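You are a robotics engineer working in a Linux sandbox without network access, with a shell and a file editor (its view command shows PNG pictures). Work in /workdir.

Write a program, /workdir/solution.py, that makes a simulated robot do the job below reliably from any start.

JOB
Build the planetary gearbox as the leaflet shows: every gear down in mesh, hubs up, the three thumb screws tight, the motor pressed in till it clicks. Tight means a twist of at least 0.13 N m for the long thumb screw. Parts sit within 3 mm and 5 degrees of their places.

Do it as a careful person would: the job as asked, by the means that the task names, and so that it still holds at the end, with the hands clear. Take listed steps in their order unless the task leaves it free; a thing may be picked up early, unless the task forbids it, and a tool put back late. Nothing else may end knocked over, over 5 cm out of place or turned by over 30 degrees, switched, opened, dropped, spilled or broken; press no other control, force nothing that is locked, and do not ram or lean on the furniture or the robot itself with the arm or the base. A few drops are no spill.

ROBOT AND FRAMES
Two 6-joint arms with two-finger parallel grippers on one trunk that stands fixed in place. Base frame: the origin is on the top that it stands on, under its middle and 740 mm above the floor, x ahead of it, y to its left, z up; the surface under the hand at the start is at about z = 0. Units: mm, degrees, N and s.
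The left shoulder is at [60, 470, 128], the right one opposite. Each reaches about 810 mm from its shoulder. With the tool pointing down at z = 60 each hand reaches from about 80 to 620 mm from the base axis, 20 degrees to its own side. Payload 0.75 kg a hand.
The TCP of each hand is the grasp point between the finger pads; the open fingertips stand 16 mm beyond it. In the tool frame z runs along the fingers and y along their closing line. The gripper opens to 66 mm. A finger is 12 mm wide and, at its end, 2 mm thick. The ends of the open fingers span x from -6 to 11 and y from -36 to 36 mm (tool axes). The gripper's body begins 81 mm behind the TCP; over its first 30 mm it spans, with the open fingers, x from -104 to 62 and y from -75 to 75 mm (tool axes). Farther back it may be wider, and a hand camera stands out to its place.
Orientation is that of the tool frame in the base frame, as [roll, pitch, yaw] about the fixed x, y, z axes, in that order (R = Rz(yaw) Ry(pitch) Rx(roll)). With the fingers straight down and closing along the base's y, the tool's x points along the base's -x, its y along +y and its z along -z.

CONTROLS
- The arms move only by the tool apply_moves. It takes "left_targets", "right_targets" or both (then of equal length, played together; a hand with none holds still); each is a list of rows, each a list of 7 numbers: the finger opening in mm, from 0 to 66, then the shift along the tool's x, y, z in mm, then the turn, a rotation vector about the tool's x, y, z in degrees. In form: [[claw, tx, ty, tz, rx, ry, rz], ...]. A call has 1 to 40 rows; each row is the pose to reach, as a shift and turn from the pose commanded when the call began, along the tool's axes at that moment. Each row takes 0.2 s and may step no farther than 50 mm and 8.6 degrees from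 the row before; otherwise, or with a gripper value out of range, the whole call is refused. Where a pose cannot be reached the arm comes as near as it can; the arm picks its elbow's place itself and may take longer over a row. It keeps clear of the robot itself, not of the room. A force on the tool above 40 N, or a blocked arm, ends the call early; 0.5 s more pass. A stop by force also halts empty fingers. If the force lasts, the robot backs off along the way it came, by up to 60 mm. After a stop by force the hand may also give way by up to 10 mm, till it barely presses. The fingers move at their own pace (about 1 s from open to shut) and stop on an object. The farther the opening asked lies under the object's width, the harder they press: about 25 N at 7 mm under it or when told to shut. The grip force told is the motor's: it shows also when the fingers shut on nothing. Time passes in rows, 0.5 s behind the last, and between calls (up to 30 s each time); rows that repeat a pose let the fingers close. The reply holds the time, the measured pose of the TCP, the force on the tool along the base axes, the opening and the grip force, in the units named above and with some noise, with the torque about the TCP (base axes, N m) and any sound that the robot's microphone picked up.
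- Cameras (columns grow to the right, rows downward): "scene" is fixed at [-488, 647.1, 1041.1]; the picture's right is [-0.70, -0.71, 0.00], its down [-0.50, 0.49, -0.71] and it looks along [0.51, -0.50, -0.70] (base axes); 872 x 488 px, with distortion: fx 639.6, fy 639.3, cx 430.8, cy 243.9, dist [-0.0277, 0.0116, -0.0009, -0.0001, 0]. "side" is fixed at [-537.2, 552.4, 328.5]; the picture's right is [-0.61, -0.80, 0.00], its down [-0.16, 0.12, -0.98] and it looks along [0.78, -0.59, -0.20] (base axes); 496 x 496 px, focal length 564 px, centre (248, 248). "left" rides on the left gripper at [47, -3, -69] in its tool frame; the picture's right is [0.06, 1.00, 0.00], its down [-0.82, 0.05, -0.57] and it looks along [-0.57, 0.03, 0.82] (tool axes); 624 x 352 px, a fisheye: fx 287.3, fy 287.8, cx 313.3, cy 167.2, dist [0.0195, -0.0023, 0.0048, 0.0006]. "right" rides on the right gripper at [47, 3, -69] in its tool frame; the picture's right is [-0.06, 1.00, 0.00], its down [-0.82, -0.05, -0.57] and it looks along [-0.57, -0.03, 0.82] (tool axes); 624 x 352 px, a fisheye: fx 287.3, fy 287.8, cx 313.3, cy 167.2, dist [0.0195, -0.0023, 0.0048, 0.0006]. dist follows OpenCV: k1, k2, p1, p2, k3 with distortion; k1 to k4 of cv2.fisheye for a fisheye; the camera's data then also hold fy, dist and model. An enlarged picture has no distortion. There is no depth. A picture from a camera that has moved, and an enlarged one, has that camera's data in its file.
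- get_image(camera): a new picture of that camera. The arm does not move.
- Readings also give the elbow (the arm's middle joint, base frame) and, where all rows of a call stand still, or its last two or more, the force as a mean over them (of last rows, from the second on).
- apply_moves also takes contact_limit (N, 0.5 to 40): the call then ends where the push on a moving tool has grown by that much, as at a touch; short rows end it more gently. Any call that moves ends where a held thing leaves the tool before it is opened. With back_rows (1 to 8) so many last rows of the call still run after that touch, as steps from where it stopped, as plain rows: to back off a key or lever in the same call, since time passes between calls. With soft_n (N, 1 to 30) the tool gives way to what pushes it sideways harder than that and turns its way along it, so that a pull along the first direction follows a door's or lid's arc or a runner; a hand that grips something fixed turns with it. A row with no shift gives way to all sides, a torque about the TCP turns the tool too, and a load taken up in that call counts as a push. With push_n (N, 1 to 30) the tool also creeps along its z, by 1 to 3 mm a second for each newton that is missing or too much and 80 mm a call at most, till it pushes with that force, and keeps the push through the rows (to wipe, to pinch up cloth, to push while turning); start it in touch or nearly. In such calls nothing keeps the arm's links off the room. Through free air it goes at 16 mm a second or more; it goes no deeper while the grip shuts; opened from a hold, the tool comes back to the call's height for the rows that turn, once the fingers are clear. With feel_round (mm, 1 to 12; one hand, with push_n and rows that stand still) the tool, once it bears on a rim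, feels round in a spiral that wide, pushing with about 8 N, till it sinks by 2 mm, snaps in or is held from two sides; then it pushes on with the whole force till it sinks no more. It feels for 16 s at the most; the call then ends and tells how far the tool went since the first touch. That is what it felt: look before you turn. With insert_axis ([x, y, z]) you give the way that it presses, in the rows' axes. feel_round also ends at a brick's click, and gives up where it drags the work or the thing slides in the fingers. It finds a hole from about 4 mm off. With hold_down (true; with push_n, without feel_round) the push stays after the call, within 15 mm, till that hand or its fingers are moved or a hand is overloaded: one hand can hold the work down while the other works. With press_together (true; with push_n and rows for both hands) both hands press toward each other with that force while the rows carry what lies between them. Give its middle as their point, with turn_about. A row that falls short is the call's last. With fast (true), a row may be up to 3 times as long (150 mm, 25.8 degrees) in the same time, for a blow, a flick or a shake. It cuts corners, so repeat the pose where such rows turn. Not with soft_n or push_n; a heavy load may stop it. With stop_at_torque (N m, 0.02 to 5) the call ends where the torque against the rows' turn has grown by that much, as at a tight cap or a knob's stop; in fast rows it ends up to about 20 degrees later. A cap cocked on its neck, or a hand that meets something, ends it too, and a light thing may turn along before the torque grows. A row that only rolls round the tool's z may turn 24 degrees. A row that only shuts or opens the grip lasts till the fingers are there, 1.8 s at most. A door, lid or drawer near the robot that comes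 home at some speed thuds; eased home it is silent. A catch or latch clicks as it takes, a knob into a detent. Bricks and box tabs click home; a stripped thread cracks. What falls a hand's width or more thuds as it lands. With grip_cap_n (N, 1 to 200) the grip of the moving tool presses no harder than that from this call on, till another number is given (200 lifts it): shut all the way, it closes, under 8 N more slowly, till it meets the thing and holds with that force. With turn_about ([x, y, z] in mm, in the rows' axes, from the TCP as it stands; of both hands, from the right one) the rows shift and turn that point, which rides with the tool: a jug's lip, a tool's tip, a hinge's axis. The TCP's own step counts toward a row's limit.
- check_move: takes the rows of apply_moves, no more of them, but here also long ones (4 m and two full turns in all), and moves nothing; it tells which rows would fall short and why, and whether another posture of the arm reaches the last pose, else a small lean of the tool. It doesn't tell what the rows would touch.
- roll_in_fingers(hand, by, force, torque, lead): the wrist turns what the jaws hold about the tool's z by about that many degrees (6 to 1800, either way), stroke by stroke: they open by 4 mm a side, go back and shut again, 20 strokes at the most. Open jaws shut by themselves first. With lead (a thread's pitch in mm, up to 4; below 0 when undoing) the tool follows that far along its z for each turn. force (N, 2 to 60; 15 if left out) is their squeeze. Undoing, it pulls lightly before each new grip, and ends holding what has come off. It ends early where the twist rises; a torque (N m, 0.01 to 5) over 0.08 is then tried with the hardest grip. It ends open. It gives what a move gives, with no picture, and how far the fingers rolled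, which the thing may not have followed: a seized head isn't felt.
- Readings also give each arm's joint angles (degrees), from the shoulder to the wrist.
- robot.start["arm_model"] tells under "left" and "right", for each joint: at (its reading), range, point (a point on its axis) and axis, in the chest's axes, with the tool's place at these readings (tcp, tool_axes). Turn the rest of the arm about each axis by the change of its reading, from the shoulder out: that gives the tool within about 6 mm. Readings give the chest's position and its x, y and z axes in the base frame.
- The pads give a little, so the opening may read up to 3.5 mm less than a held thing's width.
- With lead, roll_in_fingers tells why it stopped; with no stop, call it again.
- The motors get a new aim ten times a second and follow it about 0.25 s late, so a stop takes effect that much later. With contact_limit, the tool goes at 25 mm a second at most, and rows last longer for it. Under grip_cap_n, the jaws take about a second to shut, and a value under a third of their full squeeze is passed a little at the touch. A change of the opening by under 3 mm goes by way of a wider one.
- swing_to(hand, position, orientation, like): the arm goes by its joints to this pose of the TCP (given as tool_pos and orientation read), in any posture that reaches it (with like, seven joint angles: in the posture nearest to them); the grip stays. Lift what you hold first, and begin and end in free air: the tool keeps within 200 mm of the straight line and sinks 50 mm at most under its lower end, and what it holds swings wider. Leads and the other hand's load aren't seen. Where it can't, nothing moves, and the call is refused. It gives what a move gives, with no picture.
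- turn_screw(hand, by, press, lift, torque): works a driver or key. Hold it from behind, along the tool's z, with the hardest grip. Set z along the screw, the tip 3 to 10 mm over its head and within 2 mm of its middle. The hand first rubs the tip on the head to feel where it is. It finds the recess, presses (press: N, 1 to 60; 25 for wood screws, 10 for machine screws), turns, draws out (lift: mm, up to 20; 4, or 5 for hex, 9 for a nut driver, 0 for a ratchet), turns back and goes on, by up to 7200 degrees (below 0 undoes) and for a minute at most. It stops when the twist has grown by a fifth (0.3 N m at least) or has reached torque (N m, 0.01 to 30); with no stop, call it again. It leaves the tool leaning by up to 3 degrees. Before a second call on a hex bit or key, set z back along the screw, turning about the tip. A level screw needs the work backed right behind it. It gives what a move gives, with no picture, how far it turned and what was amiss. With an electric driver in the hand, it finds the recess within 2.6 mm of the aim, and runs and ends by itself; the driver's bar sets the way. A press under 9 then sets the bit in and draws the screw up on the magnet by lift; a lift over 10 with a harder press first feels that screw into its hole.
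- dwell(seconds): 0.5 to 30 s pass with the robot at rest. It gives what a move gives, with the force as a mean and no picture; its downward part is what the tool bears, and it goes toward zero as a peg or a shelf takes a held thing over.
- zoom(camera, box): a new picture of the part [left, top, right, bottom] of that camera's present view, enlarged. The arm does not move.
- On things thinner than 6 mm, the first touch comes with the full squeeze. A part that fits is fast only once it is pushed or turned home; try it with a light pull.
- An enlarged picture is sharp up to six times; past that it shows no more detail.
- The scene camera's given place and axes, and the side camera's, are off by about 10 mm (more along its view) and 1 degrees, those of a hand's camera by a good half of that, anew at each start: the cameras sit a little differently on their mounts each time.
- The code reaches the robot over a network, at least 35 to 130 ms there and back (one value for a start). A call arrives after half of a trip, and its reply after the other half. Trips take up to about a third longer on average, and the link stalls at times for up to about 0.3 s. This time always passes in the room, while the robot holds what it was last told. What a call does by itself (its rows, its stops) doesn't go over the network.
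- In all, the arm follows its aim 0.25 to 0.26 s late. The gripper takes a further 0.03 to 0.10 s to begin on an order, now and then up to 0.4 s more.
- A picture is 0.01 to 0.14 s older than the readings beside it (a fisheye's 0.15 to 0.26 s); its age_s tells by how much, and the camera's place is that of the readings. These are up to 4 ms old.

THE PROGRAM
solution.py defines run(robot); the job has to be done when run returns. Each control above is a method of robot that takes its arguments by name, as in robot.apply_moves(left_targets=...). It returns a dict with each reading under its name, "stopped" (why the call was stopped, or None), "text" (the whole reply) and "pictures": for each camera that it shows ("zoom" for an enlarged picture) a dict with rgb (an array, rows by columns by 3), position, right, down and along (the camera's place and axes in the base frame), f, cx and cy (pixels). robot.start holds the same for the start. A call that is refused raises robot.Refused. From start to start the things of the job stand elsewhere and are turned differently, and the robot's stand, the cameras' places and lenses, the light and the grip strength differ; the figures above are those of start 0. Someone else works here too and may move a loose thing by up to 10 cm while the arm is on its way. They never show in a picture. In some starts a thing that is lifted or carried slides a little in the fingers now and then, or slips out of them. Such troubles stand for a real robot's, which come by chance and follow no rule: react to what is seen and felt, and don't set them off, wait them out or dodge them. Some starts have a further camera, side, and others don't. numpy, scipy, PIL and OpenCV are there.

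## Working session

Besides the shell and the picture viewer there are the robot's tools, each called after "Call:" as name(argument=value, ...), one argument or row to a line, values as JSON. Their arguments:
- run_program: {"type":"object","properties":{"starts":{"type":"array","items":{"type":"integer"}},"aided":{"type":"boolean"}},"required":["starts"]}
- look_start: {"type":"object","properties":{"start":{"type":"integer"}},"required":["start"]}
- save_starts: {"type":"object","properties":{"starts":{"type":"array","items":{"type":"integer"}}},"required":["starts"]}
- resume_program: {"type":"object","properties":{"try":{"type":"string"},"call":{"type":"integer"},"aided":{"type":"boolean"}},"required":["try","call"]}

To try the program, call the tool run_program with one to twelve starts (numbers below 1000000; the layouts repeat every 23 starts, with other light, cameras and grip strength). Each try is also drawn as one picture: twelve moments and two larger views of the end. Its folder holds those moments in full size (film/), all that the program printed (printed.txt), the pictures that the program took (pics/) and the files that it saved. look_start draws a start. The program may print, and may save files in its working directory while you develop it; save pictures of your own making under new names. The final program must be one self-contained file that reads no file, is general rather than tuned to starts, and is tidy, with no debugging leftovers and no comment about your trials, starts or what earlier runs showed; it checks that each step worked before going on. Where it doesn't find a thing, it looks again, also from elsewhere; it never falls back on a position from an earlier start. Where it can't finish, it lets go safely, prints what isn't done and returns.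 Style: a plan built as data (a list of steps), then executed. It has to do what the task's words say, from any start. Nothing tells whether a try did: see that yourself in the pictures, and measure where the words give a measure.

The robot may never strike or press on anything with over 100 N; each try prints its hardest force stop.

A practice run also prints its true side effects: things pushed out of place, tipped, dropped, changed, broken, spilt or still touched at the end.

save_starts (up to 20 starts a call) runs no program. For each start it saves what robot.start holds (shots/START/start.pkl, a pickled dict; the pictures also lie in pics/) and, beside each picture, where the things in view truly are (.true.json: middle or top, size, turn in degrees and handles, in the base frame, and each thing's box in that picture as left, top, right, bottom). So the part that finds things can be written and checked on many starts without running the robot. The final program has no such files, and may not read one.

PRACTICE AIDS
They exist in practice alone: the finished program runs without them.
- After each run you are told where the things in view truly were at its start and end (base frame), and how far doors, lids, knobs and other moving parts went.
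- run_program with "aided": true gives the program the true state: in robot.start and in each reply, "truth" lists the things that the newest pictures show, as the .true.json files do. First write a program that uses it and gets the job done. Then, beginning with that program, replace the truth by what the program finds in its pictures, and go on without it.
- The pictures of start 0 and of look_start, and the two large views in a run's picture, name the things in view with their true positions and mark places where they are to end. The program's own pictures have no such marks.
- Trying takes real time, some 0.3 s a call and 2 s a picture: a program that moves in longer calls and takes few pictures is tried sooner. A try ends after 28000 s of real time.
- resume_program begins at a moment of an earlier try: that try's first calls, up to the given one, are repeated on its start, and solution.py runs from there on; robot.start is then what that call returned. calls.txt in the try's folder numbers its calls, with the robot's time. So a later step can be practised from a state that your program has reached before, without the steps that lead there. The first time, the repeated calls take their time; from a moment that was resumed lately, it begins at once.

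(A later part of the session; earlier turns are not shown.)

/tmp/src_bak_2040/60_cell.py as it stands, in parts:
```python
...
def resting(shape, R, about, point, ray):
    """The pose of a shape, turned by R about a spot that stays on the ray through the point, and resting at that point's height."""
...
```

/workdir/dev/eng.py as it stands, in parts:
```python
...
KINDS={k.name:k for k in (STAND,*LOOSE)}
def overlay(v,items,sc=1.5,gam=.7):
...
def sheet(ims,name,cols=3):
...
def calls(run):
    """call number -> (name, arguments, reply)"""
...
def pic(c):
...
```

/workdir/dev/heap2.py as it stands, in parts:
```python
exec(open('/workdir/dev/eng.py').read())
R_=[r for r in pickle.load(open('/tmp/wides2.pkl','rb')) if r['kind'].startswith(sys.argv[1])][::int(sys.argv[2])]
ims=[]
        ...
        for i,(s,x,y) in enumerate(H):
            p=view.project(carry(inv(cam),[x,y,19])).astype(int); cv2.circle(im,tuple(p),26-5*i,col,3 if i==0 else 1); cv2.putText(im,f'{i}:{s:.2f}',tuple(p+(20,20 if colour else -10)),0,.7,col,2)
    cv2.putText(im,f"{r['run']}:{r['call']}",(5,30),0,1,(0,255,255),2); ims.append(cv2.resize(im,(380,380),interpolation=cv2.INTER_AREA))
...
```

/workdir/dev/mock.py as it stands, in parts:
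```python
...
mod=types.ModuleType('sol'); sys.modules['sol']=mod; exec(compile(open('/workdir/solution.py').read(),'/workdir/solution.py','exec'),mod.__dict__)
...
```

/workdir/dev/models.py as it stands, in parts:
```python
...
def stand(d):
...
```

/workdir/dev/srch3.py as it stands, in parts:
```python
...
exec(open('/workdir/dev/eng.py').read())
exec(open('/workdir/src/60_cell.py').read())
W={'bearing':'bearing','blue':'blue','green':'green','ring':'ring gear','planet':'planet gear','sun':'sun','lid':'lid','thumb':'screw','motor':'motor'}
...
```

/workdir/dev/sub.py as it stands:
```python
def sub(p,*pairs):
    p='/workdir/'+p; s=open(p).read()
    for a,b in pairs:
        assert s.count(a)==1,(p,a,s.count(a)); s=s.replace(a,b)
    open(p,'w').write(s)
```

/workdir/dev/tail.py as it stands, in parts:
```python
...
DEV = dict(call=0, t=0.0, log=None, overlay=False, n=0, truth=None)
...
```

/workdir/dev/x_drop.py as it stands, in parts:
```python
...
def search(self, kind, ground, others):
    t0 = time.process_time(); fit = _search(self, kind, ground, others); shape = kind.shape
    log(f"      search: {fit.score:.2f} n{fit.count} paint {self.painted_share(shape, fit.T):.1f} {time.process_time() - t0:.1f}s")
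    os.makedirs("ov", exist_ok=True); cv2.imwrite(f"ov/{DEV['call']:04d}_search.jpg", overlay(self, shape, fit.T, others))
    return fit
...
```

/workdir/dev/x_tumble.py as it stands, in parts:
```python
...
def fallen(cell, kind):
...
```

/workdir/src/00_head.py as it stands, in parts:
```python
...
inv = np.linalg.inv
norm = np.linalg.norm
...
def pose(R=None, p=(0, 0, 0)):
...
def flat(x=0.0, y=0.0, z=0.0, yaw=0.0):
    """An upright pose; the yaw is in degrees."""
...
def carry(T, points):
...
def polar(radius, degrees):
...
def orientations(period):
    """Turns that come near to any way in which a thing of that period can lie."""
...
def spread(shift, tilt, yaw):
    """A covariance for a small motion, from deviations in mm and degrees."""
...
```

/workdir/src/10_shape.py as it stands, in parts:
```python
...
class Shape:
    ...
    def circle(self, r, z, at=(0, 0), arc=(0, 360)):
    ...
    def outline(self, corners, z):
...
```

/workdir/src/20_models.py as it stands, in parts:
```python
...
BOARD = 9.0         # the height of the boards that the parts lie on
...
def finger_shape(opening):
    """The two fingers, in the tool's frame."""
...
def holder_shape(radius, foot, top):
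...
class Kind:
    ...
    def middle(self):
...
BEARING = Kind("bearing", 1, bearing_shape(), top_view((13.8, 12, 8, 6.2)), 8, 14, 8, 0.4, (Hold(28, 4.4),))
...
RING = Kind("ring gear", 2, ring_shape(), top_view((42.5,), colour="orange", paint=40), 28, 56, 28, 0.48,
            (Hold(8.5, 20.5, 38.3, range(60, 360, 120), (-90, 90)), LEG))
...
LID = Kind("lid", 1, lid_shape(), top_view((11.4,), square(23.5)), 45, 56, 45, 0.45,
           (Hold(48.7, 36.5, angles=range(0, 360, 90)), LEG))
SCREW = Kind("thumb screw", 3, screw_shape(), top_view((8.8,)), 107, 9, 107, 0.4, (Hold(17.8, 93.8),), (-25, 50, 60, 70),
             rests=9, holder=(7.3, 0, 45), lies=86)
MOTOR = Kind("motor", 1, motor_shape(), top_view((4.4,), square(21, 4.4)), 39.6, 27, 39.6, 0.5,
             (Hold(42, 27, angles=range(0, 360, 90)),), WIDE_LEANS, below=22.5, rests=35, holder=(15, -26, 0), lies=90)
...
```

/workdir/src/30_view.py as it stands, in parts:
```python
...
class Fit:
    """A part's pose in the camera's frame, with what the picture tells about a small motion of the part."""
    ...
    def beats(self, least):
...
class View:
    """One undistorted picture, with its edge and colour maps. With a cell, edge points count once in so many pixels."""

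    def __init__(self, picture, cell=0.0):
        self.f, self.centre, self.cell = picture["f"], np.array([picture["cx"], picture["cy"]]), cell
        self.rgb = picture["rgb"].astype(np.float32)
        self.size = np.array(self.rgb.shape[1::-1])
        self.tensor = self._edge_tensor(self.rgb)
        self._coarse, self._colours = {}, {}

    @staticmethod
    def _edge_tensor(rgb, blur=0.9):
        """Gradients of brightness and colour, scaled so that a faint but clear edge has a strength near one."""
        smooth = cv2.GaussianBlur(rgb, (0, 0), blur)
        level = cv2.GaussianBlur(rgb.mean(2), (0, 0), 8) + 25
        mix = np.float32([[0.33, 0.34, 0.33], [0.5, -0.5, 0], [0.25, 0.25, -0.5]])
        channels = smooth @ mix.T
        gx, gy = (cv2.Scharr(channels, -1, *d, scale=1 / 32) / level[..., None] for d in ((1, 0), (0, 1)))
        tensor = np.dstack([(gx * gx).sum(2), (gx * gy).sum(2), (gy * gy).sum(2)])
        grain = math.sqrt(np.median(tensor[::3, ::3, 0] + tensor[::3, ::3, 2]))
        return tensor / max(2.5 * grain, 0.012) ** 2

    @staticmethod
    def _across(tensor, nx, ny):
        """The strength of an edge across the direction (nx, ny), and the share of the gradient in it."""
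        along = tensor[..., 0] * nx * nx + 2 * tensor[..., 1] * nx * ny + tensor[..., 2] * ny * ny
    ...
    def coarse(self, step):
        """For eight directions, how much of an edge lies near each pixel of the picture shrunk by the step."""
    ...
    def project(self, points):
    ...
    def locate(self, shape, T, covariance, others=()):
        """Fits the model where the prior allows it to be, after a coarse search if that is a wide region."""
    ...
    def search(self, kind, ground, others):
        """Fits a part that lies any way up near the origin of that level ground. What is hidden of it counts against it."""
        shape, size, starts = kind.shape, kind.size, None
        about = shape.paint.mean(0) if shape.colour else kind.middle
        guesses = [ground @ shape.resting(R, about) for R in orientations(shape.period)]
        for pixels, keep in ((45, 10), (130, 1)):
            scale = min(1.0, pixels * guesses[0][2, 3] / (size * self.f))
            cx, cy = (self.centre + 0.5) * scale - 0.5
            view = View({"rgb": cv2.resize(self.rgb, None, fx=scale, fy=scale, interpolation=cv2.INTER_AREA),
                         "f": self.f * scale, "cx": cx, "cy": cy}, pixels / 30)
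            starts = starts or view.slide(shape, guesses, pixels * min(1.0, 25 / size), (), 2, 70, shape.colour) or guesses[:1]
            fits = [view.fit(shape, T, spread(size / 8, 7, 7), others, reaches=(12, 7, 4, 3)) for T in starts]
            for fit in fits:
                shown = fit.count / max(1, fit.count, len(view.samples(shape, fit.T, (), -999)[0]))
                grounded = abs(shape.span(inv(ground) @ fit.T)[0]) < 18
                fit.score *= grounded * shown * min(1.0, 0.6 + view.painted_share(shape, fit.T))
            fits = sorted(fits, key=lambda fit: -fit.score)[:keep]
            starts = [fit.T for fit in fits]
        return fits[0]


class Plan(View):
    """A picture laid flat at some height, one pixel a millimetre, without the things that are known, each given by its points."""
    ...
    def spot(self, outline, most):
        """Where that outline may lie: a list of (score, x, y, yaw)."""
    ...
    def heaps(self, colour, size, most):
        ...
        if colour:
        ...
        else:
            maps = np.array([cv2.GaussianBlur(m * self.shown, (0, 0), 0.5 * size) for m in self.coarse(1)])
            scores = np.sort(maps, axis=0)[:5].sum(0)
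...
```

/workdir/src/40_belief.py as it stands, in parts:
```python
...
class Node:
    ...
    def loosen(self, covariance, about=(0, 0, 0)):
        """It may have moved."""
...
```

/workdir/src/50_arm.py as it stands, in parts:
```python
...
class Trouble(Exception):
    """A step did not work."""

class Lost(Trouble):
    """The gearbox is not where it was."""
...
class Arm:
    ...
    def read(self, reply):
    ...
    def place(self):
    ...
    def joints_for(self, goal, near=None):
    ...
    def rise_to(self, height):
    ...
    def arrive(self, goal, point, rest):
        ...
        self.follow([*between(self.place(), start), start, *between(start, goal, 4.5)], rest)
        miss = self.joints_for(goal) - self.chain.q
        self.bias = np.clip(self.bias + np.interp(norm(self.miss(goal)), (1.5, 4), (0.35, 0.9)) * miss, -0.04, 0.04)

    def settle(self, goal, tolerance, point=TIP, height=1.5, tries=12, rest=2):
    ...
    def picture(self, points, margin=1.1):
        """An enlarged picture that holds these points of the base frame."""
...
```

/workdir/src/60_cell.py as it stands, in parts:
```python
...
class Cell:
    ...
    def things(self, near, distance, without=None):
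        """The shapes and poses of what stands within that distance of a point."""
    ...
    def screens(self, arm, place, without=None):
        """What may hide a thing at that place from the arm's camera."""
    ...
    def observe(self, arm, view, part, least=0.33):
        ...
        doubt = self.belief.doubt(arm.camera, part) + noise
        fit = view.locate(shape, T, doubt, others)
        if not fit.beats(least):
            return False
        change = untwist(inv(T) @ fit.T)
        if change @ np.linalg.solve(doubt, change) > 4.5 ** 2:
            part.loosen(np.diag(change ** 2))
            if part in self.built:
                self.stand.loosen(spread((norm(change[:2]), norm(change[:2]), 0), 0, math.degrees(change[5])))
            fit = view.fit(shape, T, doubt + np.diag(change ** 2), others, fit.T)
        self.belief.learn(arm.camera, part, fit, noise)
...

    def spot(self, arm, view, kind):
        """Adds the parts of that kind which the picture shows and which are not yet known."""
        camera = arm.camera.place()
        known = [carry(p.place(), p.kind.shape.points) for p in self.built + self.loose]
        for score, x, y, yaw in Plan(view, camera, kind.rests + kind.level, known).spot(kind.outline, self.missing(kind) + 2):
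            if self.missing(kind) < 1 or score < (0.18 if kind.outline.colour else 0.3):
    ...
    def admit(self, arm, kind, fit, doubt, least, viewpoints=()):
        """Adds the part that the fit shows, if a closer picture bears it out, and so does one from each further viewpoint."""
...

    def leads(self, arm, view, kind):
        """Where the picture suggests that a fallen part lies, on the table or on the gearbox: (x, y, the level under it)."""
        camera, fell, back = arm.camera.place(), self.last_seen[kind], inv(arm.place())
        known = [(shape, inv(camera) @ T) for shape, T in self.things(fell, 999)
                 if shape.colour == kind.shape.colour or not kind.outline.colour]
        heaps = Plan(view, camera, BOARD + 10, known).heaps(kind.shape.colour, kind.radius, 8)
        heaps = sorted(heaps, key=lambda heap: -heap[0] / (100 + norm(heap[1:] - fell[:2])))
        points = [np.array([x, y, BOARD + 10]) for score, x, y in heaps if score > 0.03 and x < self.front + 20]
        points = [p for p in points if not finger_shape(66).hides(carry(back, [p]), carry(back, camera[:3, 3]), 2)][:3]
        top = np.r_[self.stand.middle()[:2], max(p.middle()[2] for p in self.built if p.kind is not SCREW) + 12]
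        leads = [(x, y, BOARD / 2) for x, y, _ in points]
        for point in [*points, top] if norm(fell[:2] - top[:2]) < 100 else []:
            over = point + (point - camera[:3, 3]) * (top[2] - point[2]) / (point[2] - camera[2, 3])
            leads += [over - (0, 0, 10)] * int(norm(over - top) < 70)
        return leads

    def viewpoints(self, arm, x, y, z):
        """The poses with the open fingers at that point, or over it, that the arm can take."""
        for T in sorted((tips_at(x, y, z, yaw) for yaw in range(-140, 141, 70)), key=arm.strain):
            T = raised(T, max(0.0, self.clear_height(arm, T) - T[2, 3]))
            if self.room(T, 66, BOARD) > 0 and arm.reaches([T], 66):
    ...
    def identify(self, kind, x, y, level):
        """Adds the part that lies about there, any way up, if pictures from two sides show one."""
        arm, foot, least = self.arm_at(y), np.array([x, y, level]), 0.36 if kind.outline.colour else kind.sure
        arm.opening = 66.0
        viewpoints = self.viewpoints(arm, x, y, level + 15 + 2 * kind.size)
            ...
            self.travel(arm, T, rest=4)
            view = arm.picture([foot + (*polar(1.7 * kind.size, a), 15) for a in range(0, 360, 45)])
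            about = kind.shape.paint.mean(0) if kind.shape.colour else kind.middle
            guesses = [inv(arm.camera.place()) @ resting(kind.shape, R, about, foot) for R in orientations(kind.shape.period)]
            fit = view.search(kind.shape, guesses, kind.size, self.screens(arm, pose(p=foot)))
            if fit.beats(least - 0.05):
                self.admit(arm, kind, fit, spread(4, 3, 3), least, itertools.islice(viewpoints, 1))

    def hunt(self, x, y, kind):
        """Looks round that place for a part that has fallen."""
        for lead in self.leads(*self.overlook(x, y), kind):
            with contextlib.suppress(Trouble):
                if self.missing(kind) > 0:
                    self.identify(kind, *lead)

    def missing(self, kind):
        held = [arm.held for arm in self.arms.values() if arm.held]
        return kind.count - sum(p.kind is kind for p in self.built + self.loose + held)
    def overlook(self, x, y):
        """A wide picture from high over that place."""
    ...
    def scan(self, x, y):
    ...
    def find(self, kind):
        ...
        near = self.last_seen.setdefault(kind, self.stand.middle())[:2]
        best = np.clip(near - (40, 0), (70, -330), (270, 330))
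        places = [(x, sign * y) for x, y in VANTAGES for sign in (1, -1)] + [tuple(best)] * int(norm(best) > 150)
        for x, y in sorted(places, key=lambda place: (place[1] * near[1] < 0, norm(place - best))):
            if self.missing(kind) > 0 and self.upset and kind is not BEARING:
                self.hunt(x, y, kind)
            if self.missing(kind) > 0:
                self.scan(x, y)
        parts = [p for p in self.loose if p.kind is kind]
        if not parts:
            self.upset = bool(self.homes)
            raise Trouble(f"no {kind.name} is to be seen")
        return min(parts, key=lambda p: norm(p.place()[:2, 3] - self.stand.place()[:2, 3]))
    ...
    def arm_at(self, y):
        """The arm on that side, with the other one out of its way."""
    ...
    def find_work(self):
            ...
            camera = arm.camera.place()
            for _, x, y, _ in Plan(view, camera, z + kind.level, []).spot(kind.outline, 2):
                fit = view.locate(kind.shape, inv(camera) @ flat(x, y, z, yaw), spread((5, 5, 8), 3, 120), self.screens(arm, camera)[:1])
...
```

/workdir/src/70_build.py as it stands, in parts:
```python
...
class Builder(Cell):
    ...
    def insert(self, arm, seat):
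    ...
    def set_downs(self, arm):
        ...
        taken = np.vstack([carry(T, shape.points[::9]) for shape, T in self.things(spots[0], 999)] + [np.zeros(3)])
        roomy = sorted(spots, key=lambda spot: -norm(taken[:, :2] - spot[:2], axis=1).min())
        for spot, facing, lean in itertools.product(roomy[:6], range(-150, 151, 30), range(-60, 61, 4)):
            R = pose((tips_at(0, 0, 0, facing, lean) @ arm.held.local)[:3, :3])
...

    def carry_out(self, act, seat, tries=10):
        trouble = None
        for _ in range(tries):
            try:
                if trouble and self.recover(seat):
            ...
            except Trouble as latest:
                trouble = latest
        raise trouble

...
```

```bash
cd /workdir; cat > /tmp/t.py <<'E'
exec(open('/workdir/dev/eng.py').read())
ims=[]
for run,ns in (('028_start104',(1144,1192)),('028_start105',(1162,))):
    C=calls('runs/'+run); V={v['call']:v for v in pickle.load(open(f'runs/{run}/views.pkl','rb'))}
    for n in ns:
        view=View(pic(C[n])); cam=V[n]['camera']; F=[carry(V[n]['tool'],c) for c in finger_shape(66).corners]
        for known in ([],F): print(run,n,np.round(Plan(view,cam,35+39.6,known).spot(MOTOR.outline,3),2).tolist())
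        ims.append(overlay(view,[(MOTOR.shape,inv(cam)@flat(51,160,43,0),())],sc=.8))
    del C
sheet(ims,'view/m1.png',3)
E
OMP_NUM_THREADS=1 python3 /tmp/t.py
```

```text
028_start104 1144 [[0.28, 51.48, 319.74, 0.0], [0.24, 74.48, 319.74, 0.0], [0.16, 90.48, 320.74, 0.0]]
028_start104 1144 [[0.25, 51.48, 318.74, 0.0], [0.24, 74.48, 319.74, 0.0], [0.16, 90.48, 320.74, 0.0]]
028_start104 1192 [[0.29, 50.91, 320.54, 0.0], [0.24, 84.91, 319.54, 6.0], [0.23, 67.91, 319.54, 6.0]]
028_start104 1192 [[0.28, 50.91, 318.54, 0.0], [0.24, 84.91, 319.54, 6.0], [0.23, 67.91, 319.54, 6.0]]
028_start105 1162 [[0.36, 80.73, 320.08, 30.0], [0.34, 46.73, 162.08, 0.0], [0.32, 46.73, 311.08, 0.0]]
028_start105 1162 [[0.31, 81.73, 318.08, 24.0], [0.29, 213.73, 160.08, 0.0], [0.29, 210.73, 334.08, 0.0]]
```

View /workdir/view/m1.png

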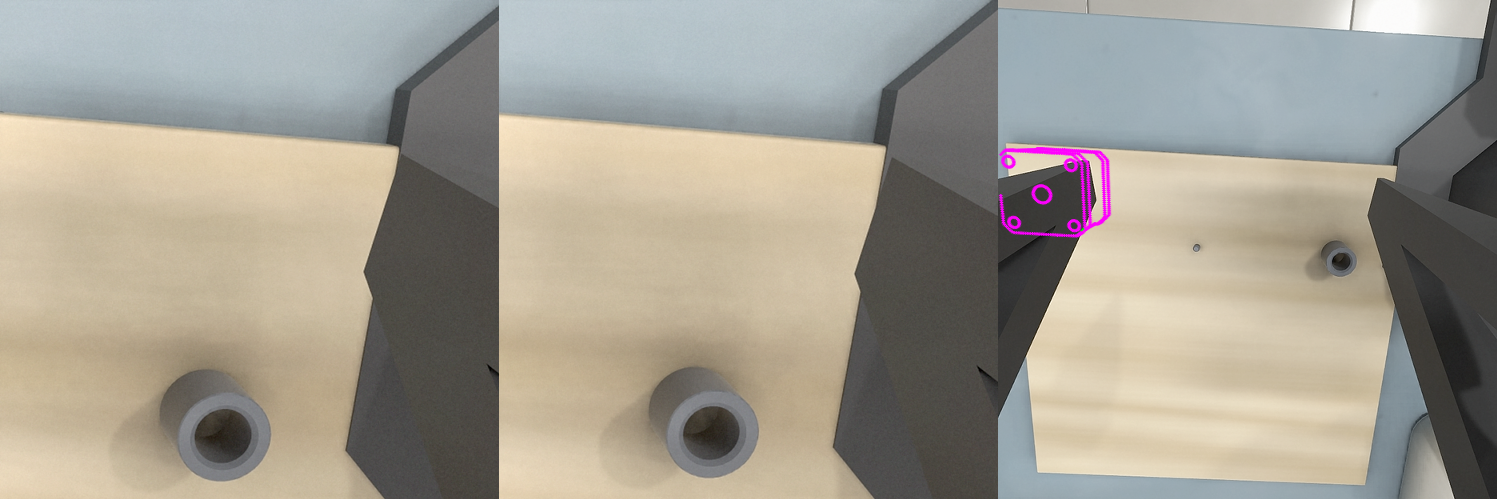

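```bash
cd /workdir; python3 - <<'E'
import sys; sys.path.insert(0,'/workdir/dev')
from sub import sub
s=open('src/60_cell.py').read()
a=s.index("    def leads("); b=s.index("    def viewpoints(")
s=s[:a]+'''    def leads(self, arm, view, kind):
        """Where the picture suggests that a fallen part lies, on the table or on the gearbox: (x, y, the level under it)."""
        eye, fell, colour = arm.camera.place()[:3, 3], self.last_seen[kind], kind.outline.colour
        known = [carry(T, shape.points) for shape, T in self.things(fell, 999) if colour in (None, shape.colour)]
        heaps = self.plan(arm, view, BOARD + 10, known).heaps(colour, kind.radius, 14)
        heaps = sorted(heaps, key=lambda heap: -heap[0] / (300 + norm(heap[1:] - fell[:2])))
        points = [np.array([x, y, BOARD + 10]) for score, x, y in heaps if score > 0.03 and self.on_table(x, y)][:3]
        top = np.r_[self.stand.middle()[:2], max(p.middle()[2] for p in self.built if p.kind is not SCREW) + 12]
        leads = [(x, y, BOARD / 2) for x, y, _ in points]
        for point in [*points, top] if norm(fell[:2] - top[:2]) < 100 else []:
            over = point + (point - eye) * (top[2] - point[2]) / (point[2] - eye[2])
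            leads += [over - (0, 0, 10)] * int(norm(over - top) < 70)
        return leads

    def on_table(self, x, y):
        """Whether that place lies clear of the leaflet, the trunk and the feet of the arms."""
        feet = [arm.chain.points[0][:2] for arm in self.arms.values()]
        return x < self.front + 20 and math.hypot(x, y) > 60 and all(norm(foot - (x, y)) > 125 for foot in feet)

'''+s[b:]
open('src/60_cell.py','w').write(s)
sub('src/60_cell.py',
("""        fit = view.locate(shape, T, doubt, others)
        if not fit.beats(least):
            return False
""","""        fit = view.locate(shape, T, doubt, others)
        if fit.beats(0.2) and fit.score < 0.5 and shape.period > 100:
            other = view.locate(shape, T, doubt + spread(0, 0, 25), others)
            fit = other if other.beats(fit.score + 0.1) else fit
        if not fit.beats(least):
            return False
"""),
("""                self.stand.loosen(spread((norm(change[:2]), norm(change[:2]), 0), 0, math.degrees(change[5])))
""","""                shift, yaw = norm(change[:2]), math.degrees(change[5]) * (part.kind in (RING, LID))
                self.stand.loosen(spread((shift, shift, 0), 0, yaw))
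"""),
("""    def spot(self, arm, view, kind):
""","""    @staticmethod
    def plan(arm, view, level, known=()):
        \"\"\"The picture laid flat at that height, without the fingers and the known things.\"\"\"
        fingers = [carry(arm.place(), corners) for corners in finger_shape(66).corners]
        return Plan(view, arm.camera.place(), level, [*known, *fingers])

    def spot(self, arm, view, kind):
"""),
("Plan(view, camera, kind.rests + kind.level, known).spot","self.plan(arm, view, kind.rests + kind.level, known).spot"),
("Plan(view, camera, z + kind.level, []).spot","self.plan(arm, view, z + kind.level).spot"),
("""        arm, foot, least = self.arm_at(y), np.array([x, y, level]), 0.36 if kind.outline.colour else kind.sure
""","""        arm, ground = self.arm_at(y), flat(x, y, level)
"""),
("""            view = arm.picture([foot + (*polar(1.7 * kind.size, a), 15) for a in range(0, 360, 45)])
            about = kind.shape.paint.mean(0) if kind.shape.colour else kind.middle
            guesses = [inv(arm.camera.place()) @ resting(kind.shape, R, about, foot) for R in orientations(kind.shape.period)]
            fit = view.search(kind.shape, guesses, kind.size, self.screens(arm, pose(p=foot)))
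            if fit.beats(least - 0.05):
                self.admit(arm, kind, fit, spread(4, 3, 3), least, itertools.islice(viewpoints, 1))
""","""            view = arm.picture(carry(ground, [(*polar(1.7 * kind.size, a), 15) for a in range(0, 360, 45)]))
            fit = view.search(kind, inv(arm.camera.place()) @ ground, self.screens(arm, ground))
            if fit.beats(0.31 if kind.outline.colour else 0.44):
                self.admit(arm, kind, fit, spread(4, 4, 4), 0.34, itertools.islice(viewpoints, 1))
"""),
("""    def hunt(self, x, y, kind):
        \"\"\"Looks round that place for a part that has fallen.\"\"\"
        for lead in self.leads(*self.overlook(x, y), kind):
            with contextlib.suppress(Trouble):
                if self.missing(kind) > 0:
                    self.identify(kind, *lead)
""","""    def hunt(self, x, y, kind, followed):
        \"\"\"Looks round that place for a part that has fallen. No lead is followed more than twice.\"\"\"
        for lead in self.leads(*self.overlook(x, y), kind):
            if self.missing(kind) > 0 and sum(norm(np.subtract(lead, other)) < 25 for other in followed) < 2:
                followed.append(lead)
                with contextlib.suppress(Trouble):
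                    self.identify(kind, *lead)
"""),
("""        best = np.clip(near - (40, 0), (70, -330), (270, 330))
""","""        best, followed = np.clip(near - (40, 0), (70, -330), (270, 330)), []
"""),
("""            if self.missing(kind) > 0 and self.upset and kind is not BEARING:
                self.hunt(x, y, kind)
            if self.missing(kind) > 0:
                self.scan(x, y)
""","""            with contextlib.suppress(Trouble):
                if self.missing(kind) > 0 and self.upset and kind is not BEARING:
                    self.hunt(x, y, kind, followed)
                if self.missing(kind) > 0:
                    self.scan(x, y)
"""),
("""raise Trouble(f"no {kind.name} is to be seen")""","""raise Missing(f"no {kind.name} is to be seen")"""))
sub('src/50_arm.py',
('''class Lost(Trouble):''','''class Missing(Trouble):
    """A part is nowhere to be seen."""


class Lost(Trouble):'''),
("""        miss = self.joints_for(goal) - self.chain.q
        self.bias = np.clip(self.bias + np.interp(norm(self.miss(goal)), (1.5, 4), (0.35, 0.9)) * miss, -0.04, 0.04)
""","""        if self.push > 12 and self.miss(goal)[2] > 2:
            self.rise_to(self.place()[2, 3] + 15)
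            raise Trouble(f"the {self.side} hand has met something")
        if self.push < 9:
            miss = self.joints_for(goal) - self.chain.q
            self.bias = np.clip(self.bias + np.interp(norm(self.miss(goal)), (1.5, 4), (0.35, 0.9)) * miss, -0.04, 0.04)
"""))
sub('src/30_view.py',("(0, 0), 0.5 * size) for m in self.coarse(1)])","(0, 0), 0.7 * size) for m in self.coarse(1)])"))
sub('src/70_build.py',
("""    def carry_out(self, act, seat, tries=10):
        trouble = None
        for _ in range(tries):
""","""    def carry_out(self, act, seat):
        trouble, tries = None, 12
        while tries > 0:
"""),
("""                trouble = latest
""","""                trouble, tries = latest, tries - (4 if isinstance(latest, Missing) else 1)
"""))
E
grep -n "set down at" runs/028*/log.txt | cut -c1-150 | head -30; sed -n 1,60p dev/mock.py
```

```text
runs/028_start100/log.txt:585:[388 656s]   set down at [  61.17 -192.78    8.98] yaw 14.8 tilt [-0.11  0.16] tilt 0 lean 0 cpu 72
runs/028_start101/log.txt:633:[411 684s]   set down at [175.39 227.07  18.76] yaw 119.6 tilt [24.43 43.53] tilt 50 lean 40 cpu 90
runs/028_start101/log.txt:666:[441 745s]   set down at [ 30.81 139.51  11.29] yaw 165.0 tilt [-3.07 10.64] tilt 11 lean 49 cpu 96
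runs/028_start103/log.txt:837:[547 902s]   set down at [  65.17 -192.17   11.31] yaw 164.2 tilt [-23.48  83.59] tilt 87 lean 24 cpu 116
runs/028_start105/log.txt:237:[161 263s]   set down at [183.23 251.46  46.96] yaw 89.9 tilt [-106.08   -0.63] tilt 106 lean 44 cpu 58
runs/028_start105/log.txt:269:[189 320s]   set down at [ 95.44 330.    10.51] yaw -119.3 tilt [-0.15 -0.  ] tilt 0 lean 20 cpu 66
runs/028_start105/log.txt:1185:[856 1464s]   set down at [ 115.11 -198.69   10.06] yaw 178.7 tilt [-0.23 83.76] tilt 84 lean 4 cpu 235
runs/028_start108/log.txt:928:[628 1092s]   set down at [  89.79 -350.32    8.01] yaw -177.5 tilt [-0.49  0.09] tilt 0 lean 50 cpu 178
runs/028_start110/log.txt:602:[358 597s]   set down at [  14.26 -141.29   11.48] yaw -14.9 tilt [0.14 0.11] tilt 0 lean 0 cpu 73
runs/028_start110/log.txt:754:[430 719s]   set down at [  16.44 -139.51   10.55] yaw 60.2 tilt [-0.11 -0.17] tilt 0 lean 0 cpu 84
runs/028_start110/log.txt:1339:[685 1129s]   set down at [  14.6  -200.46   10.  ] yaw -0.6 tilt [-2.63 -0.59] tilt 3 lean 4 cpu 127
runs/028_start110/log.txt:1549:[774 1276s]   set down at [  13.87 -199.1     9.7 ] yaw 0.2 tilt [-0.8  -0.25] tilt 1 lean 4 cpu 151
runs/028_start110/log.txt:1789:[878 1457s]   set down at [  14.69 -199.47    9.59] yaw 0.1 tilt [-0.85 -1.24] tilt 2 lean 4 cpu 177
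runs/028_start110/log.txt:2015:[975 1628s]   set down at [  14.55 -198.78    9.47] yaw -0.1 tilt [-0.7  -1.04] tilt 1 lean 4 cpu 210
runs/028_start110/log.txt:2243:[1073 1799s]   set down at [  14.51 -199.46    9.66] yaw -0.1 tilt [-0.8  -1.53] tilt 2 lean 4 cpu 240
runs/028_start110/log.txt:2461:[1166 1958s]   set down at [  15.04 -200.21   11.01] yaw -0.2 tilt [-2.4 -1.7] tilt 3 lean 4 cpu 268
runs/028_start110/log.txt:2685:[1262 2122s]   set down at [  14.07 -199.06    9.59] yaw 0.0 tilt [-0.62 -0.81] tilt 1 lean 4 cpu 295
runs/028_start110/log.txt:2894:[1351 2272s]   set down at [  14.67 -200.14   10.62] yaw -0.6 tilt [-3.02 -2.02] tilt 4 lean 4 cpu 322
runs/028_start110/log.txt:3334:[1530 2564s]   set down at [172.9  240.53   9.08] yaw 90.2 tilt [-1.13  0.36] tilt 1 lean 4 cpu 365
"""Kinematic stand-in, only to catch typos before a real try."""
import pickle,sys,types,numpy as np,os,cv2
from scipy.spatial.transform import Rotation as R
mod=types.ModuleType('sol'); sys.modules['sol']=mod; exec(compile(open('/workdir/solution.py').read(),'/workdir/solution.py','exec'),mod.__dict__)
class Robot:
    class Refused(Exception): pass
    def __init__(s):
        s.start=pickle.load(open('/workdir/shots/0/start.pkl','rb')); s.s={k:v for k,v in s.start.items() if k not in('arm_model',)}; s.s['pictures']={}
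        s.M={d:np.linalg.inv(mod.read_pose(s.start,d))@mod.camera_pose(s.start['pictures'][d]) for d in('left','right')}
        s.ch={d:mod.Chain(mod.Belief(),s.start,d) for d in s.M}
    def done(s,side):
        c=s.ch[side]; c.q=c.inverse(mod.read_pose(s.s,side),c.q); s.s[side+'_joint angles']=np.degrees(np.insert(c.q,2,0)); return dict(s.s)
    def apply_moves(s,**k):
        for side in ('left','right'):
            if side+'_targets' in k:
                rows=np.array(k[side+'_targets']); d=np.diff(np.vstack([np.zeros(7),rows])[:,1:],axis=0)
                assert len(rows)<=40 and np.linalg.norm(d[:,:3],axis=1).max()<50 and np.linalg.norm(d[:,3:5],axis=1).max()<8.7 and abs(d[:,5]).max()<24
                if not rows[:,4:6].any(): s.ch[side].q=s.ch[side].q+np.radians([0,0,0,0,0,rows[-1,6]*(-1 if side=='left' else 1)])
                s.s['stopped']='torque' if k.get('stop_at_torque',0)>.1 else None
                r=rows[-1]; Q=R.from_euler('xyz',s.s[side+'_orientation'],degrees=True); s.s[side+'_width']=(min(66,r[0]+11) if r[0] else 7.5)
                s.s[side+'_tool_pos']=list(s.s[side+'_tool_pos']+Q.apply(r[1:4])); s.s[side+'_orientation']=list((Q*R.from_rotvec(r[4:],degrees=True)).as_euler('xyz',degrees=True))
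                return s.done(side)
    def swing_to(s,hand,position,orientation,like=None,**k):
        s.s['stopped']=None
        s.s[hand+'_tool_pos']=position; s.s[hand+'_orientation']=orientation; s.ch[hand].q=np.radians(like)[[0,1,3,4,5,6]]; return s.done(hand)
    def check_move(s,**k): return {'pictures':{}}
    def zoom(s,camera,box):
        assert box[0]<box[2] and box[1]<box[3]
        C=mod.read_pose(s.s,camera)@s.M[camera]; p=pickle.load(open('/workdir/runs/008_start3/st_L00.pkl','rb'))
        return {'pictures':{'zoom':dict(rgb=p['rgb'],f=p['f'],cx=p['cx'],cy=p['cy'],position=C[:3,3],right=C[:3,0],down=C[:3,1],along=C[:3,2])}}
_l=mod.View.locate
def fake(self,shape,T,c,o=()):
    return mod.Fit(T,np.eye(6),.9,100)
mod.Plan.__init__=lambda s,view,camera,level,known:setattr(s,'corner',camera[:2, 3] + camera[:2, 2] * (level - camera[2, 3]) / camera[2, 2]-260)
mod.View.__init__=lambda s,p:setattr(s,'f',p['f'])
import json
PL=[('stand',(195,-3)),('bearing',(75,140)),('blue',(95,330)),('green',(95,230)),('ring',(230,308)),('ring',(230,172)),('sun',(137,140)),('lid',(234,-188)),
 ('motor',(250,-330)),('screw',(180,-363)),('screw',(118,-359)),('screw',(56,-355))]+[('planet',(x+4*i,-260+60*i)) for x in (55,115) for i in range(3)]
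NAMES={'stand':'stand','bearing':'bearing','blue carrier':'blue','green carrier':'green','ring gear':'ring','planet gear':'planet','sun gear':'sun','lid':'lid','motor':'motor','thumb screw':'screw'}
def spot(s,o,m):
    k=[k for k in (mod.STAND,*mod.LOOSE) if k.outline is o][0]
    c=s.corner+260
    out=[(.9,*p[:2],0) for n,p in PL if NAMES[k.name]==n and np.hypot(*(np.array(p[:2])-c))<170]
    return out[:m+3]
mod.Plan.spot=spot
STABLE={'bearing':[0],'blue carrier':[50,180],'green carrier':[0,45,180],'ring gear':[0,180],'planet gear':[0,90,121,180],'sun gear':[0,105,180],'lid':[0,180],'thumb screw':[93],'motor':[90,180]}
FELL={}; RNG=np.random.default_rng(int(os.environ.get('SEED',0))); CAM={}
_forget=mod.Builder.forget
def forget(b,part):
    _forget(b,part); k=part.kind; T=part.place(); st=STABLE[k.name]; a,t,c=R.from_matrix(T[:3,:3]).as_euler('ZYZ',degrees=True)
    high=k.shape.span(T)[0]>14
    if high: a,t=RNG.uniform(0,360),RNG.choice([x for x in st if x] or [0])
    elif not(k.holder and t<5): t=min(st,key=lambda x:abs(x-t))
    FELL[k]=T if k.holder and t<5 and not high else mod.resting(k.shape,mod.pose(R.from_euler('ZYZ',(a,t,c),degrees=True).as_matrix()),k.middle,np.r_[part.middle()[:2],9])
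    if hasattr(mod,'log'): mod.log('  MOCK lies',k.name,mod.carry(FELL[k],k.middle),'tilt',t,'azimuth',round(a))
mod.Builder.forget=forget
_identify=mod.Cell.identify
def identify(b,kind,x,y,level):
    CAM['b'],CAM['kind'],CAM['at']=b,kind,np.array([x,y]); n=b.missing(kind); _identify(b,kind,x,y,level)
    if b.missing(kind)<n: FELL.pop(kind)
```

```bash
cd /workdir; sed -n 60,100p dev/mock.py; cat dev/build.py; python3 - <<'E'
import sys; sys.path.insert(0,'/workdir/dev')
from sub import sub
sub('src/70_build.py',
("""        roomy = sorted(spots, key=lambda spot: -norm(taken[:, :2] - spot[:2], axis=1).min())
""","""        low, high = np.min(spots, axis=0) - 30, np.max(spots, axis=0) + 30
        roomy = sorted(spots, key=lambda spot: -min(*norm((taken - spot)[:, :2], axis=1), *(spot - low)[:2], *(high - spot)[:2]))
"""))
E
```

```text
    if b.missing(kind)<n: FELL.pop(kind)
mod.Cell.identify=identify
def search(v,shape,guesses,size,others):
    k=CAM['kind']
    if k in FELL and np.linalg.norm(mod.carry(FELL[k],k.middle)[:2]-CAM['at'])<30: return mod.Fit(np.linalg.inv(CAM['b'].active.camera.place())@FELL[k],np.eye(6),.9,100)
    return mod.Fit(guesses[0],np.eye(6),.1,100)
mod.View.search=search
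mod.Plan.heaps=lambda s,*a:[(.5,*(s.corner+260))]+[(.4,*mod.carry(T,k.middle)[:2]) for k,T in FELL.items()]
mod.Arm.lead=lambda s,q:s.bias
mod.RUN_DOWN=5; mod.View.locate=fake; mod.View.painted_share=lambda *a:1.
os.makedirs('/tmp/mock',exist_ok=True); os.chdir('/tmp/mock'); mod.SEED=int(os.environ.get('SEED',0)); mod.run(Robot()); print('ok')
"""build.py [final | dev [extra.py ...]]: writes solution.py"""
import sys,glob
text='\n'.join(open(f).read() for f in sorted(glob.glob('/workdir/src/*.py')))
if sys.argv[1]!='final':
    text+=open('/workdir/dev/tail.py').read()+''.join('\n'+open(f).read() for f in sys.argv[2:])
import os
out=os.environ.get('OUT','/workdir/solution.py')
compile(text,out,'exec'); open(out,'w').write(text); print(out,len(text.splitlines()),'lines')
```

```bash
cd /workdir; export OMP_NUM_THREADS=1 OPENBLAS_NUM_THREADS=1; python3 - <<'E'
import sys; sys.path.insert(0,'/workdir/dev')
from sub import sub
sub('dev/mock.py',
("mod.resting(k.shape,mod.pose(R.from_euler('ZYZ',(a,t,c),degrees=True).as_matrix()),k.middle,np.r_[part.middle()[:2],9])","mod.flat(*part.middle()[:2],9)@k.shape.resting(mod.pose(R.from_euler('ZYZ',(a,t,c),degrees=True).as_matrix()),k.middle)"),
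("def search(v,shape,guesses,size,others):","def search(v,kind,ground,others):"),("mod.Fit(guesses[0],","mod.Fit(ground,"))
E
cat >> dev/x_rand.py <<'E'
_note3 = note
def note(name, k, reply):
    _note3(name, k, reply)
    if time.time() - DEV["t0"] > globals().get("LIMIT", 5200) and not DEV.get("late"):
        DEV["late"] = True
        raise ValueError("practice time is over")
E
sed -i 's/ODDS = globals().get("ODDS") or .*/ODDS = globals().get("ODDS") or {2: 0.5, 3: 0.1, 5: 0.15, 7: 0.3, 12: 0.1, 13: 0.3, 15: 0.4, 16: 0.3, 20: 0.9}/' dev/x_rand.py
python3 dev/build.py dev dev/x_drop.py dev/x_steps.py dev/x_rand.py; sed -i 's/    os.makedirs("ov", exist_ok=True); cv2.imwrite(f"ov\/{DEV/    os.makedirs("ov", exist_ok=True); cv2.imwrite(f"ov\/{DEV/' dev/x_drop.py; time SEED=1 timeout 550 python3 dev/mock.py 2>&1 | tail -8; grep "=====\|TROUBLE" /tmp/mock/log.txt | cut -c1-130 | tail -42
```

```text
/workdir/solution.py 2267 lines
/workdir/solution.py:2083: UserWarning: Gimbal lock detected. Setting third angle to zero since it is not possible to uniquely determine all angles.
  out = plain(self, *a, **k)
The gearbox is built.
cpu 33
ok
[0 0s] ===== 0 finding the stand and the parts real 0
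[62 0s] ===== 1 the bearing into the stand real 2
[84 0s] ===== 2 the blue carrier into the bearing real 3
[95 0s] ===== TUMBLE blue carrier real 3
[158 0s] ===== 3 the lower ring gear onto the stand real 6
[179 0s] ===== 4 planet gear 1 onto the blue carrier real 7
[202 0s] ===== 5 planet gear 2 onto the blue carrier real 8
[213 0s] ===== TUMBLE planet gear real 8
[274 0s] ===== 6 planet gear 3 onto the blue carrier real 12
[296 0s] ===== 7 the green carrier between the planets real 13
[318 0s] ===== 8 the upper ring gear onto the lower real 14
[339 0s] ===== 9 planet gear 4 onto the green carrier real 14
[362 0s] ===== 10 planet gear 5 onto the green carrier real 15
[384 0s] ===== 11 planet gear 6 onto the green carrier real 16
[455 0s] ===== 12 the sun gear between the planets real 20
[477 0s] ===== 13 the lid onto the ring gears real 20
[499 0s] ===== 14 thumb screw 1 through the lid real 21
[523 0s] ===== 15 thumb screw 2 through the lid real 22
[534 0s] ===== TUMBLE thumb screw real 22
[603 0s] ===== 16 thumb screw 3 through the lid real 25
[614 0s] ===== TUMBLE thumb screw real 25
[678 0s] ===== 17 thumb screw 1 tight real 28
[692 0s] ===== 18 thumb screw 2 tight real 29
[709 0s] ===== 19 thumb screw 3 tight real 29
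[726 0s] ===== 20 the motor into the lid real 29
[739 0s] ===== TUMBLE motor real 30
[803 0s] ===== 21 the motor pressed home real 33
real	0m33.630s
user	0m33.100s
sys	0m0.197s
```

```bash
cd /workdir; cat > dev/heap3.py <<'E'
exec(open('/workdir/dev/eng.py').read())
R_=[r for r in pickle.load(open('/tmp/wides2.pkl','rb')) if r['kind'] in ('motor','thumb screw','lid')]; last=None; ims=[]
for r in R_:
    if (r['run'],r['kind'],tuple(r['fell']))==last: continue
    last=(r['run'],r['kind'],tuple(r['fell']))
    kind=KINDS[r['kind']]; view=View(r['pic']); cam=r['camera']; fell=r['fell']
    known=[carry(T,KINDS[k].shape.points) for k,T in r['things']]+[carry(T,holder_shape(*KINDS[k].holder).points) for k,T in r['holders']]+[carry(r['tool'],c) for c in finger_shape(66).corners]
    H=Plan(view,cam,BOARD+10,known).heaps(None,kind.radius,14); im=np.ascontiguousarray(r['pic']['rgb'][...,::-1])
    H=[h for h in sorted(H,key=lambda h:-h[0]/(300+norm(h[1:]-fell[:2]))) if h[0]>.03 and h[1]<r['front']+20 and norm(np.abs(h[1:])-(60,470))>125 and norm(h[1:])>60][:3]
    for i,(s,x,y) in enumerate(H):
        p=view.project(carry(inv(cam),[x,y,19])).astype(int); cv2.circle(im,tuple(p),26-5*i,(0,0,255),3 if i==0 else 1); cv2.putText(im,f'{i}:{s:.2f}',tuple(p+(20,-10)),0,.7,(0,0,255),2)
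    cv2.putText(im,f"{r['run']}:{r['call']} {r['kind']}",(5,30),0,1,(0,255,255),2); ims.append(cv2.resize(im,(320,320),interpolation=cv2.INTER_AREA))
sheet(ims,'view/m1.png',6); print(len(ims))
E
OMP_NUM_THREADS=1 python3 dev/heap3.py
```

```text
18
```

View /workdir/view/m1.png

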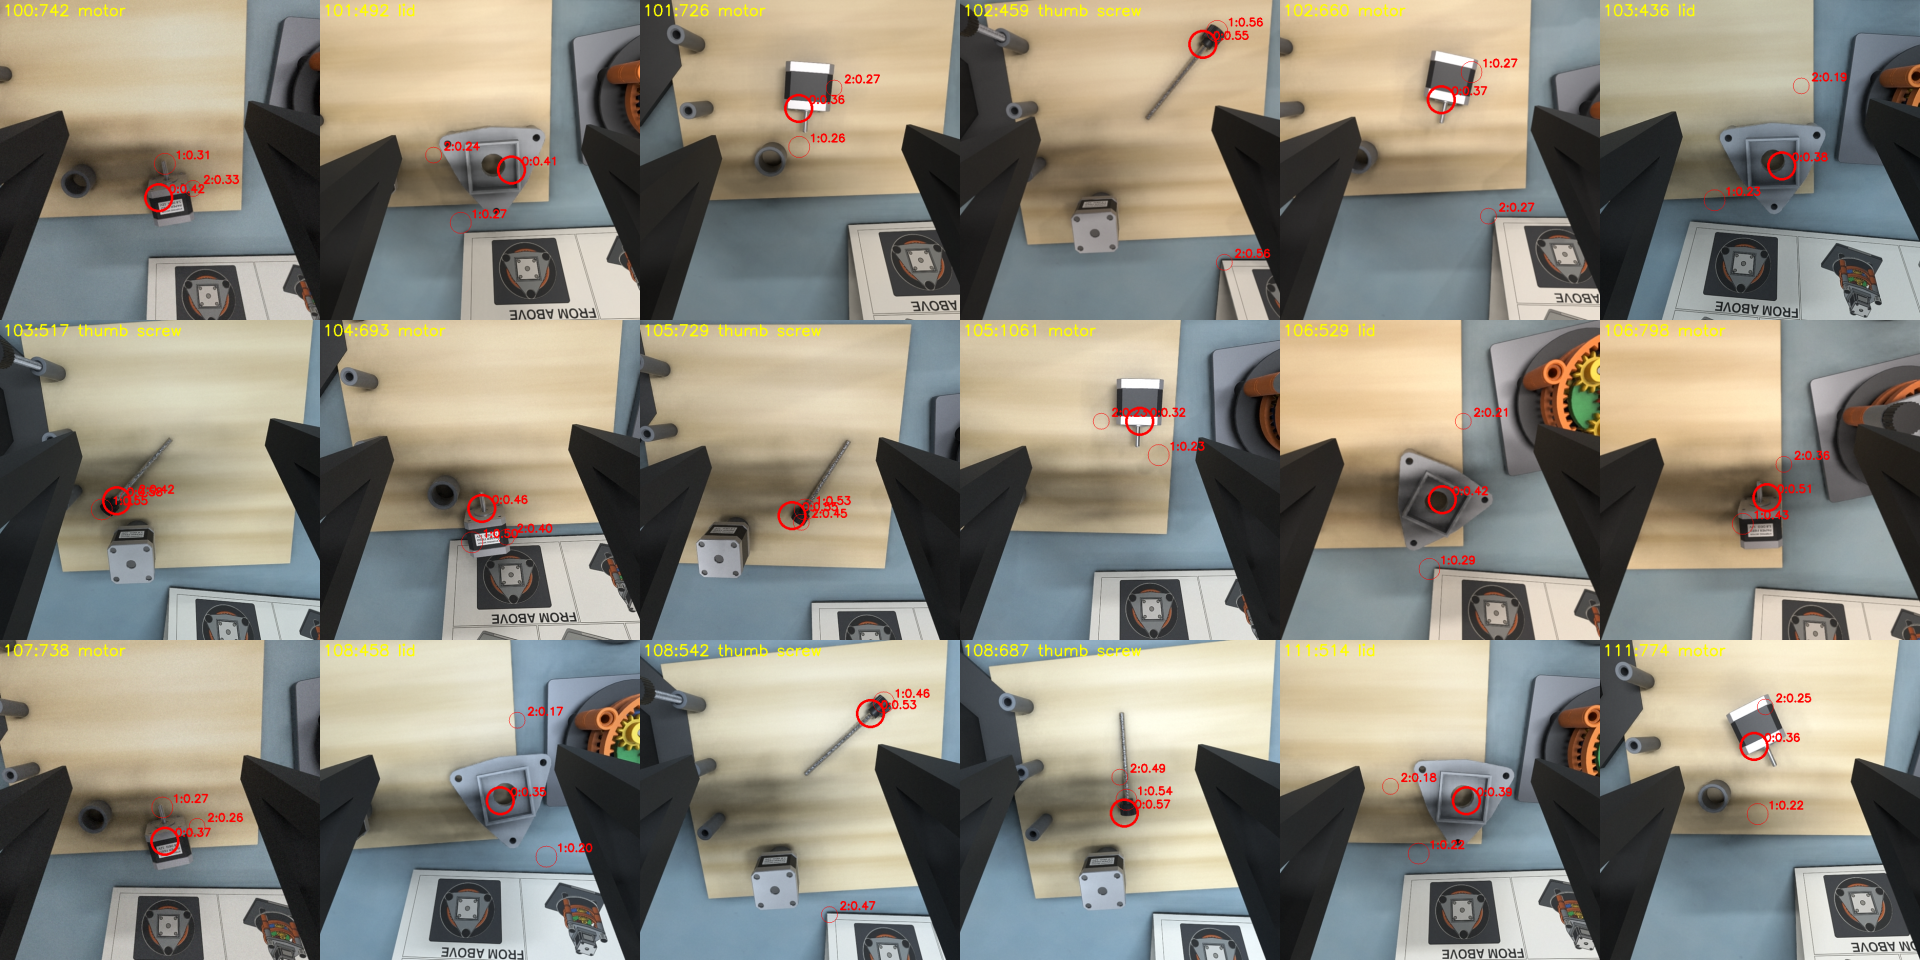

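```bash
cd /workdir; sed -i 's|pixels \* min(1.0, 25 / size)|pixels * min(1.0, 30 / size)|' src/30_view.py; python3 dev/build.py dev dev/x_drop.py dev/x_steps.py dev/x_rand.py; rm -rf /tmp/src_bak_0020; cp -r src /tmp/src_bak_0020; df -h /workdir | tail -1; du -sh runs
```

```text
/workdir/solution.py 2267 lines
/dev/vda        252G   19G   63G  23% /
16G	runs
```

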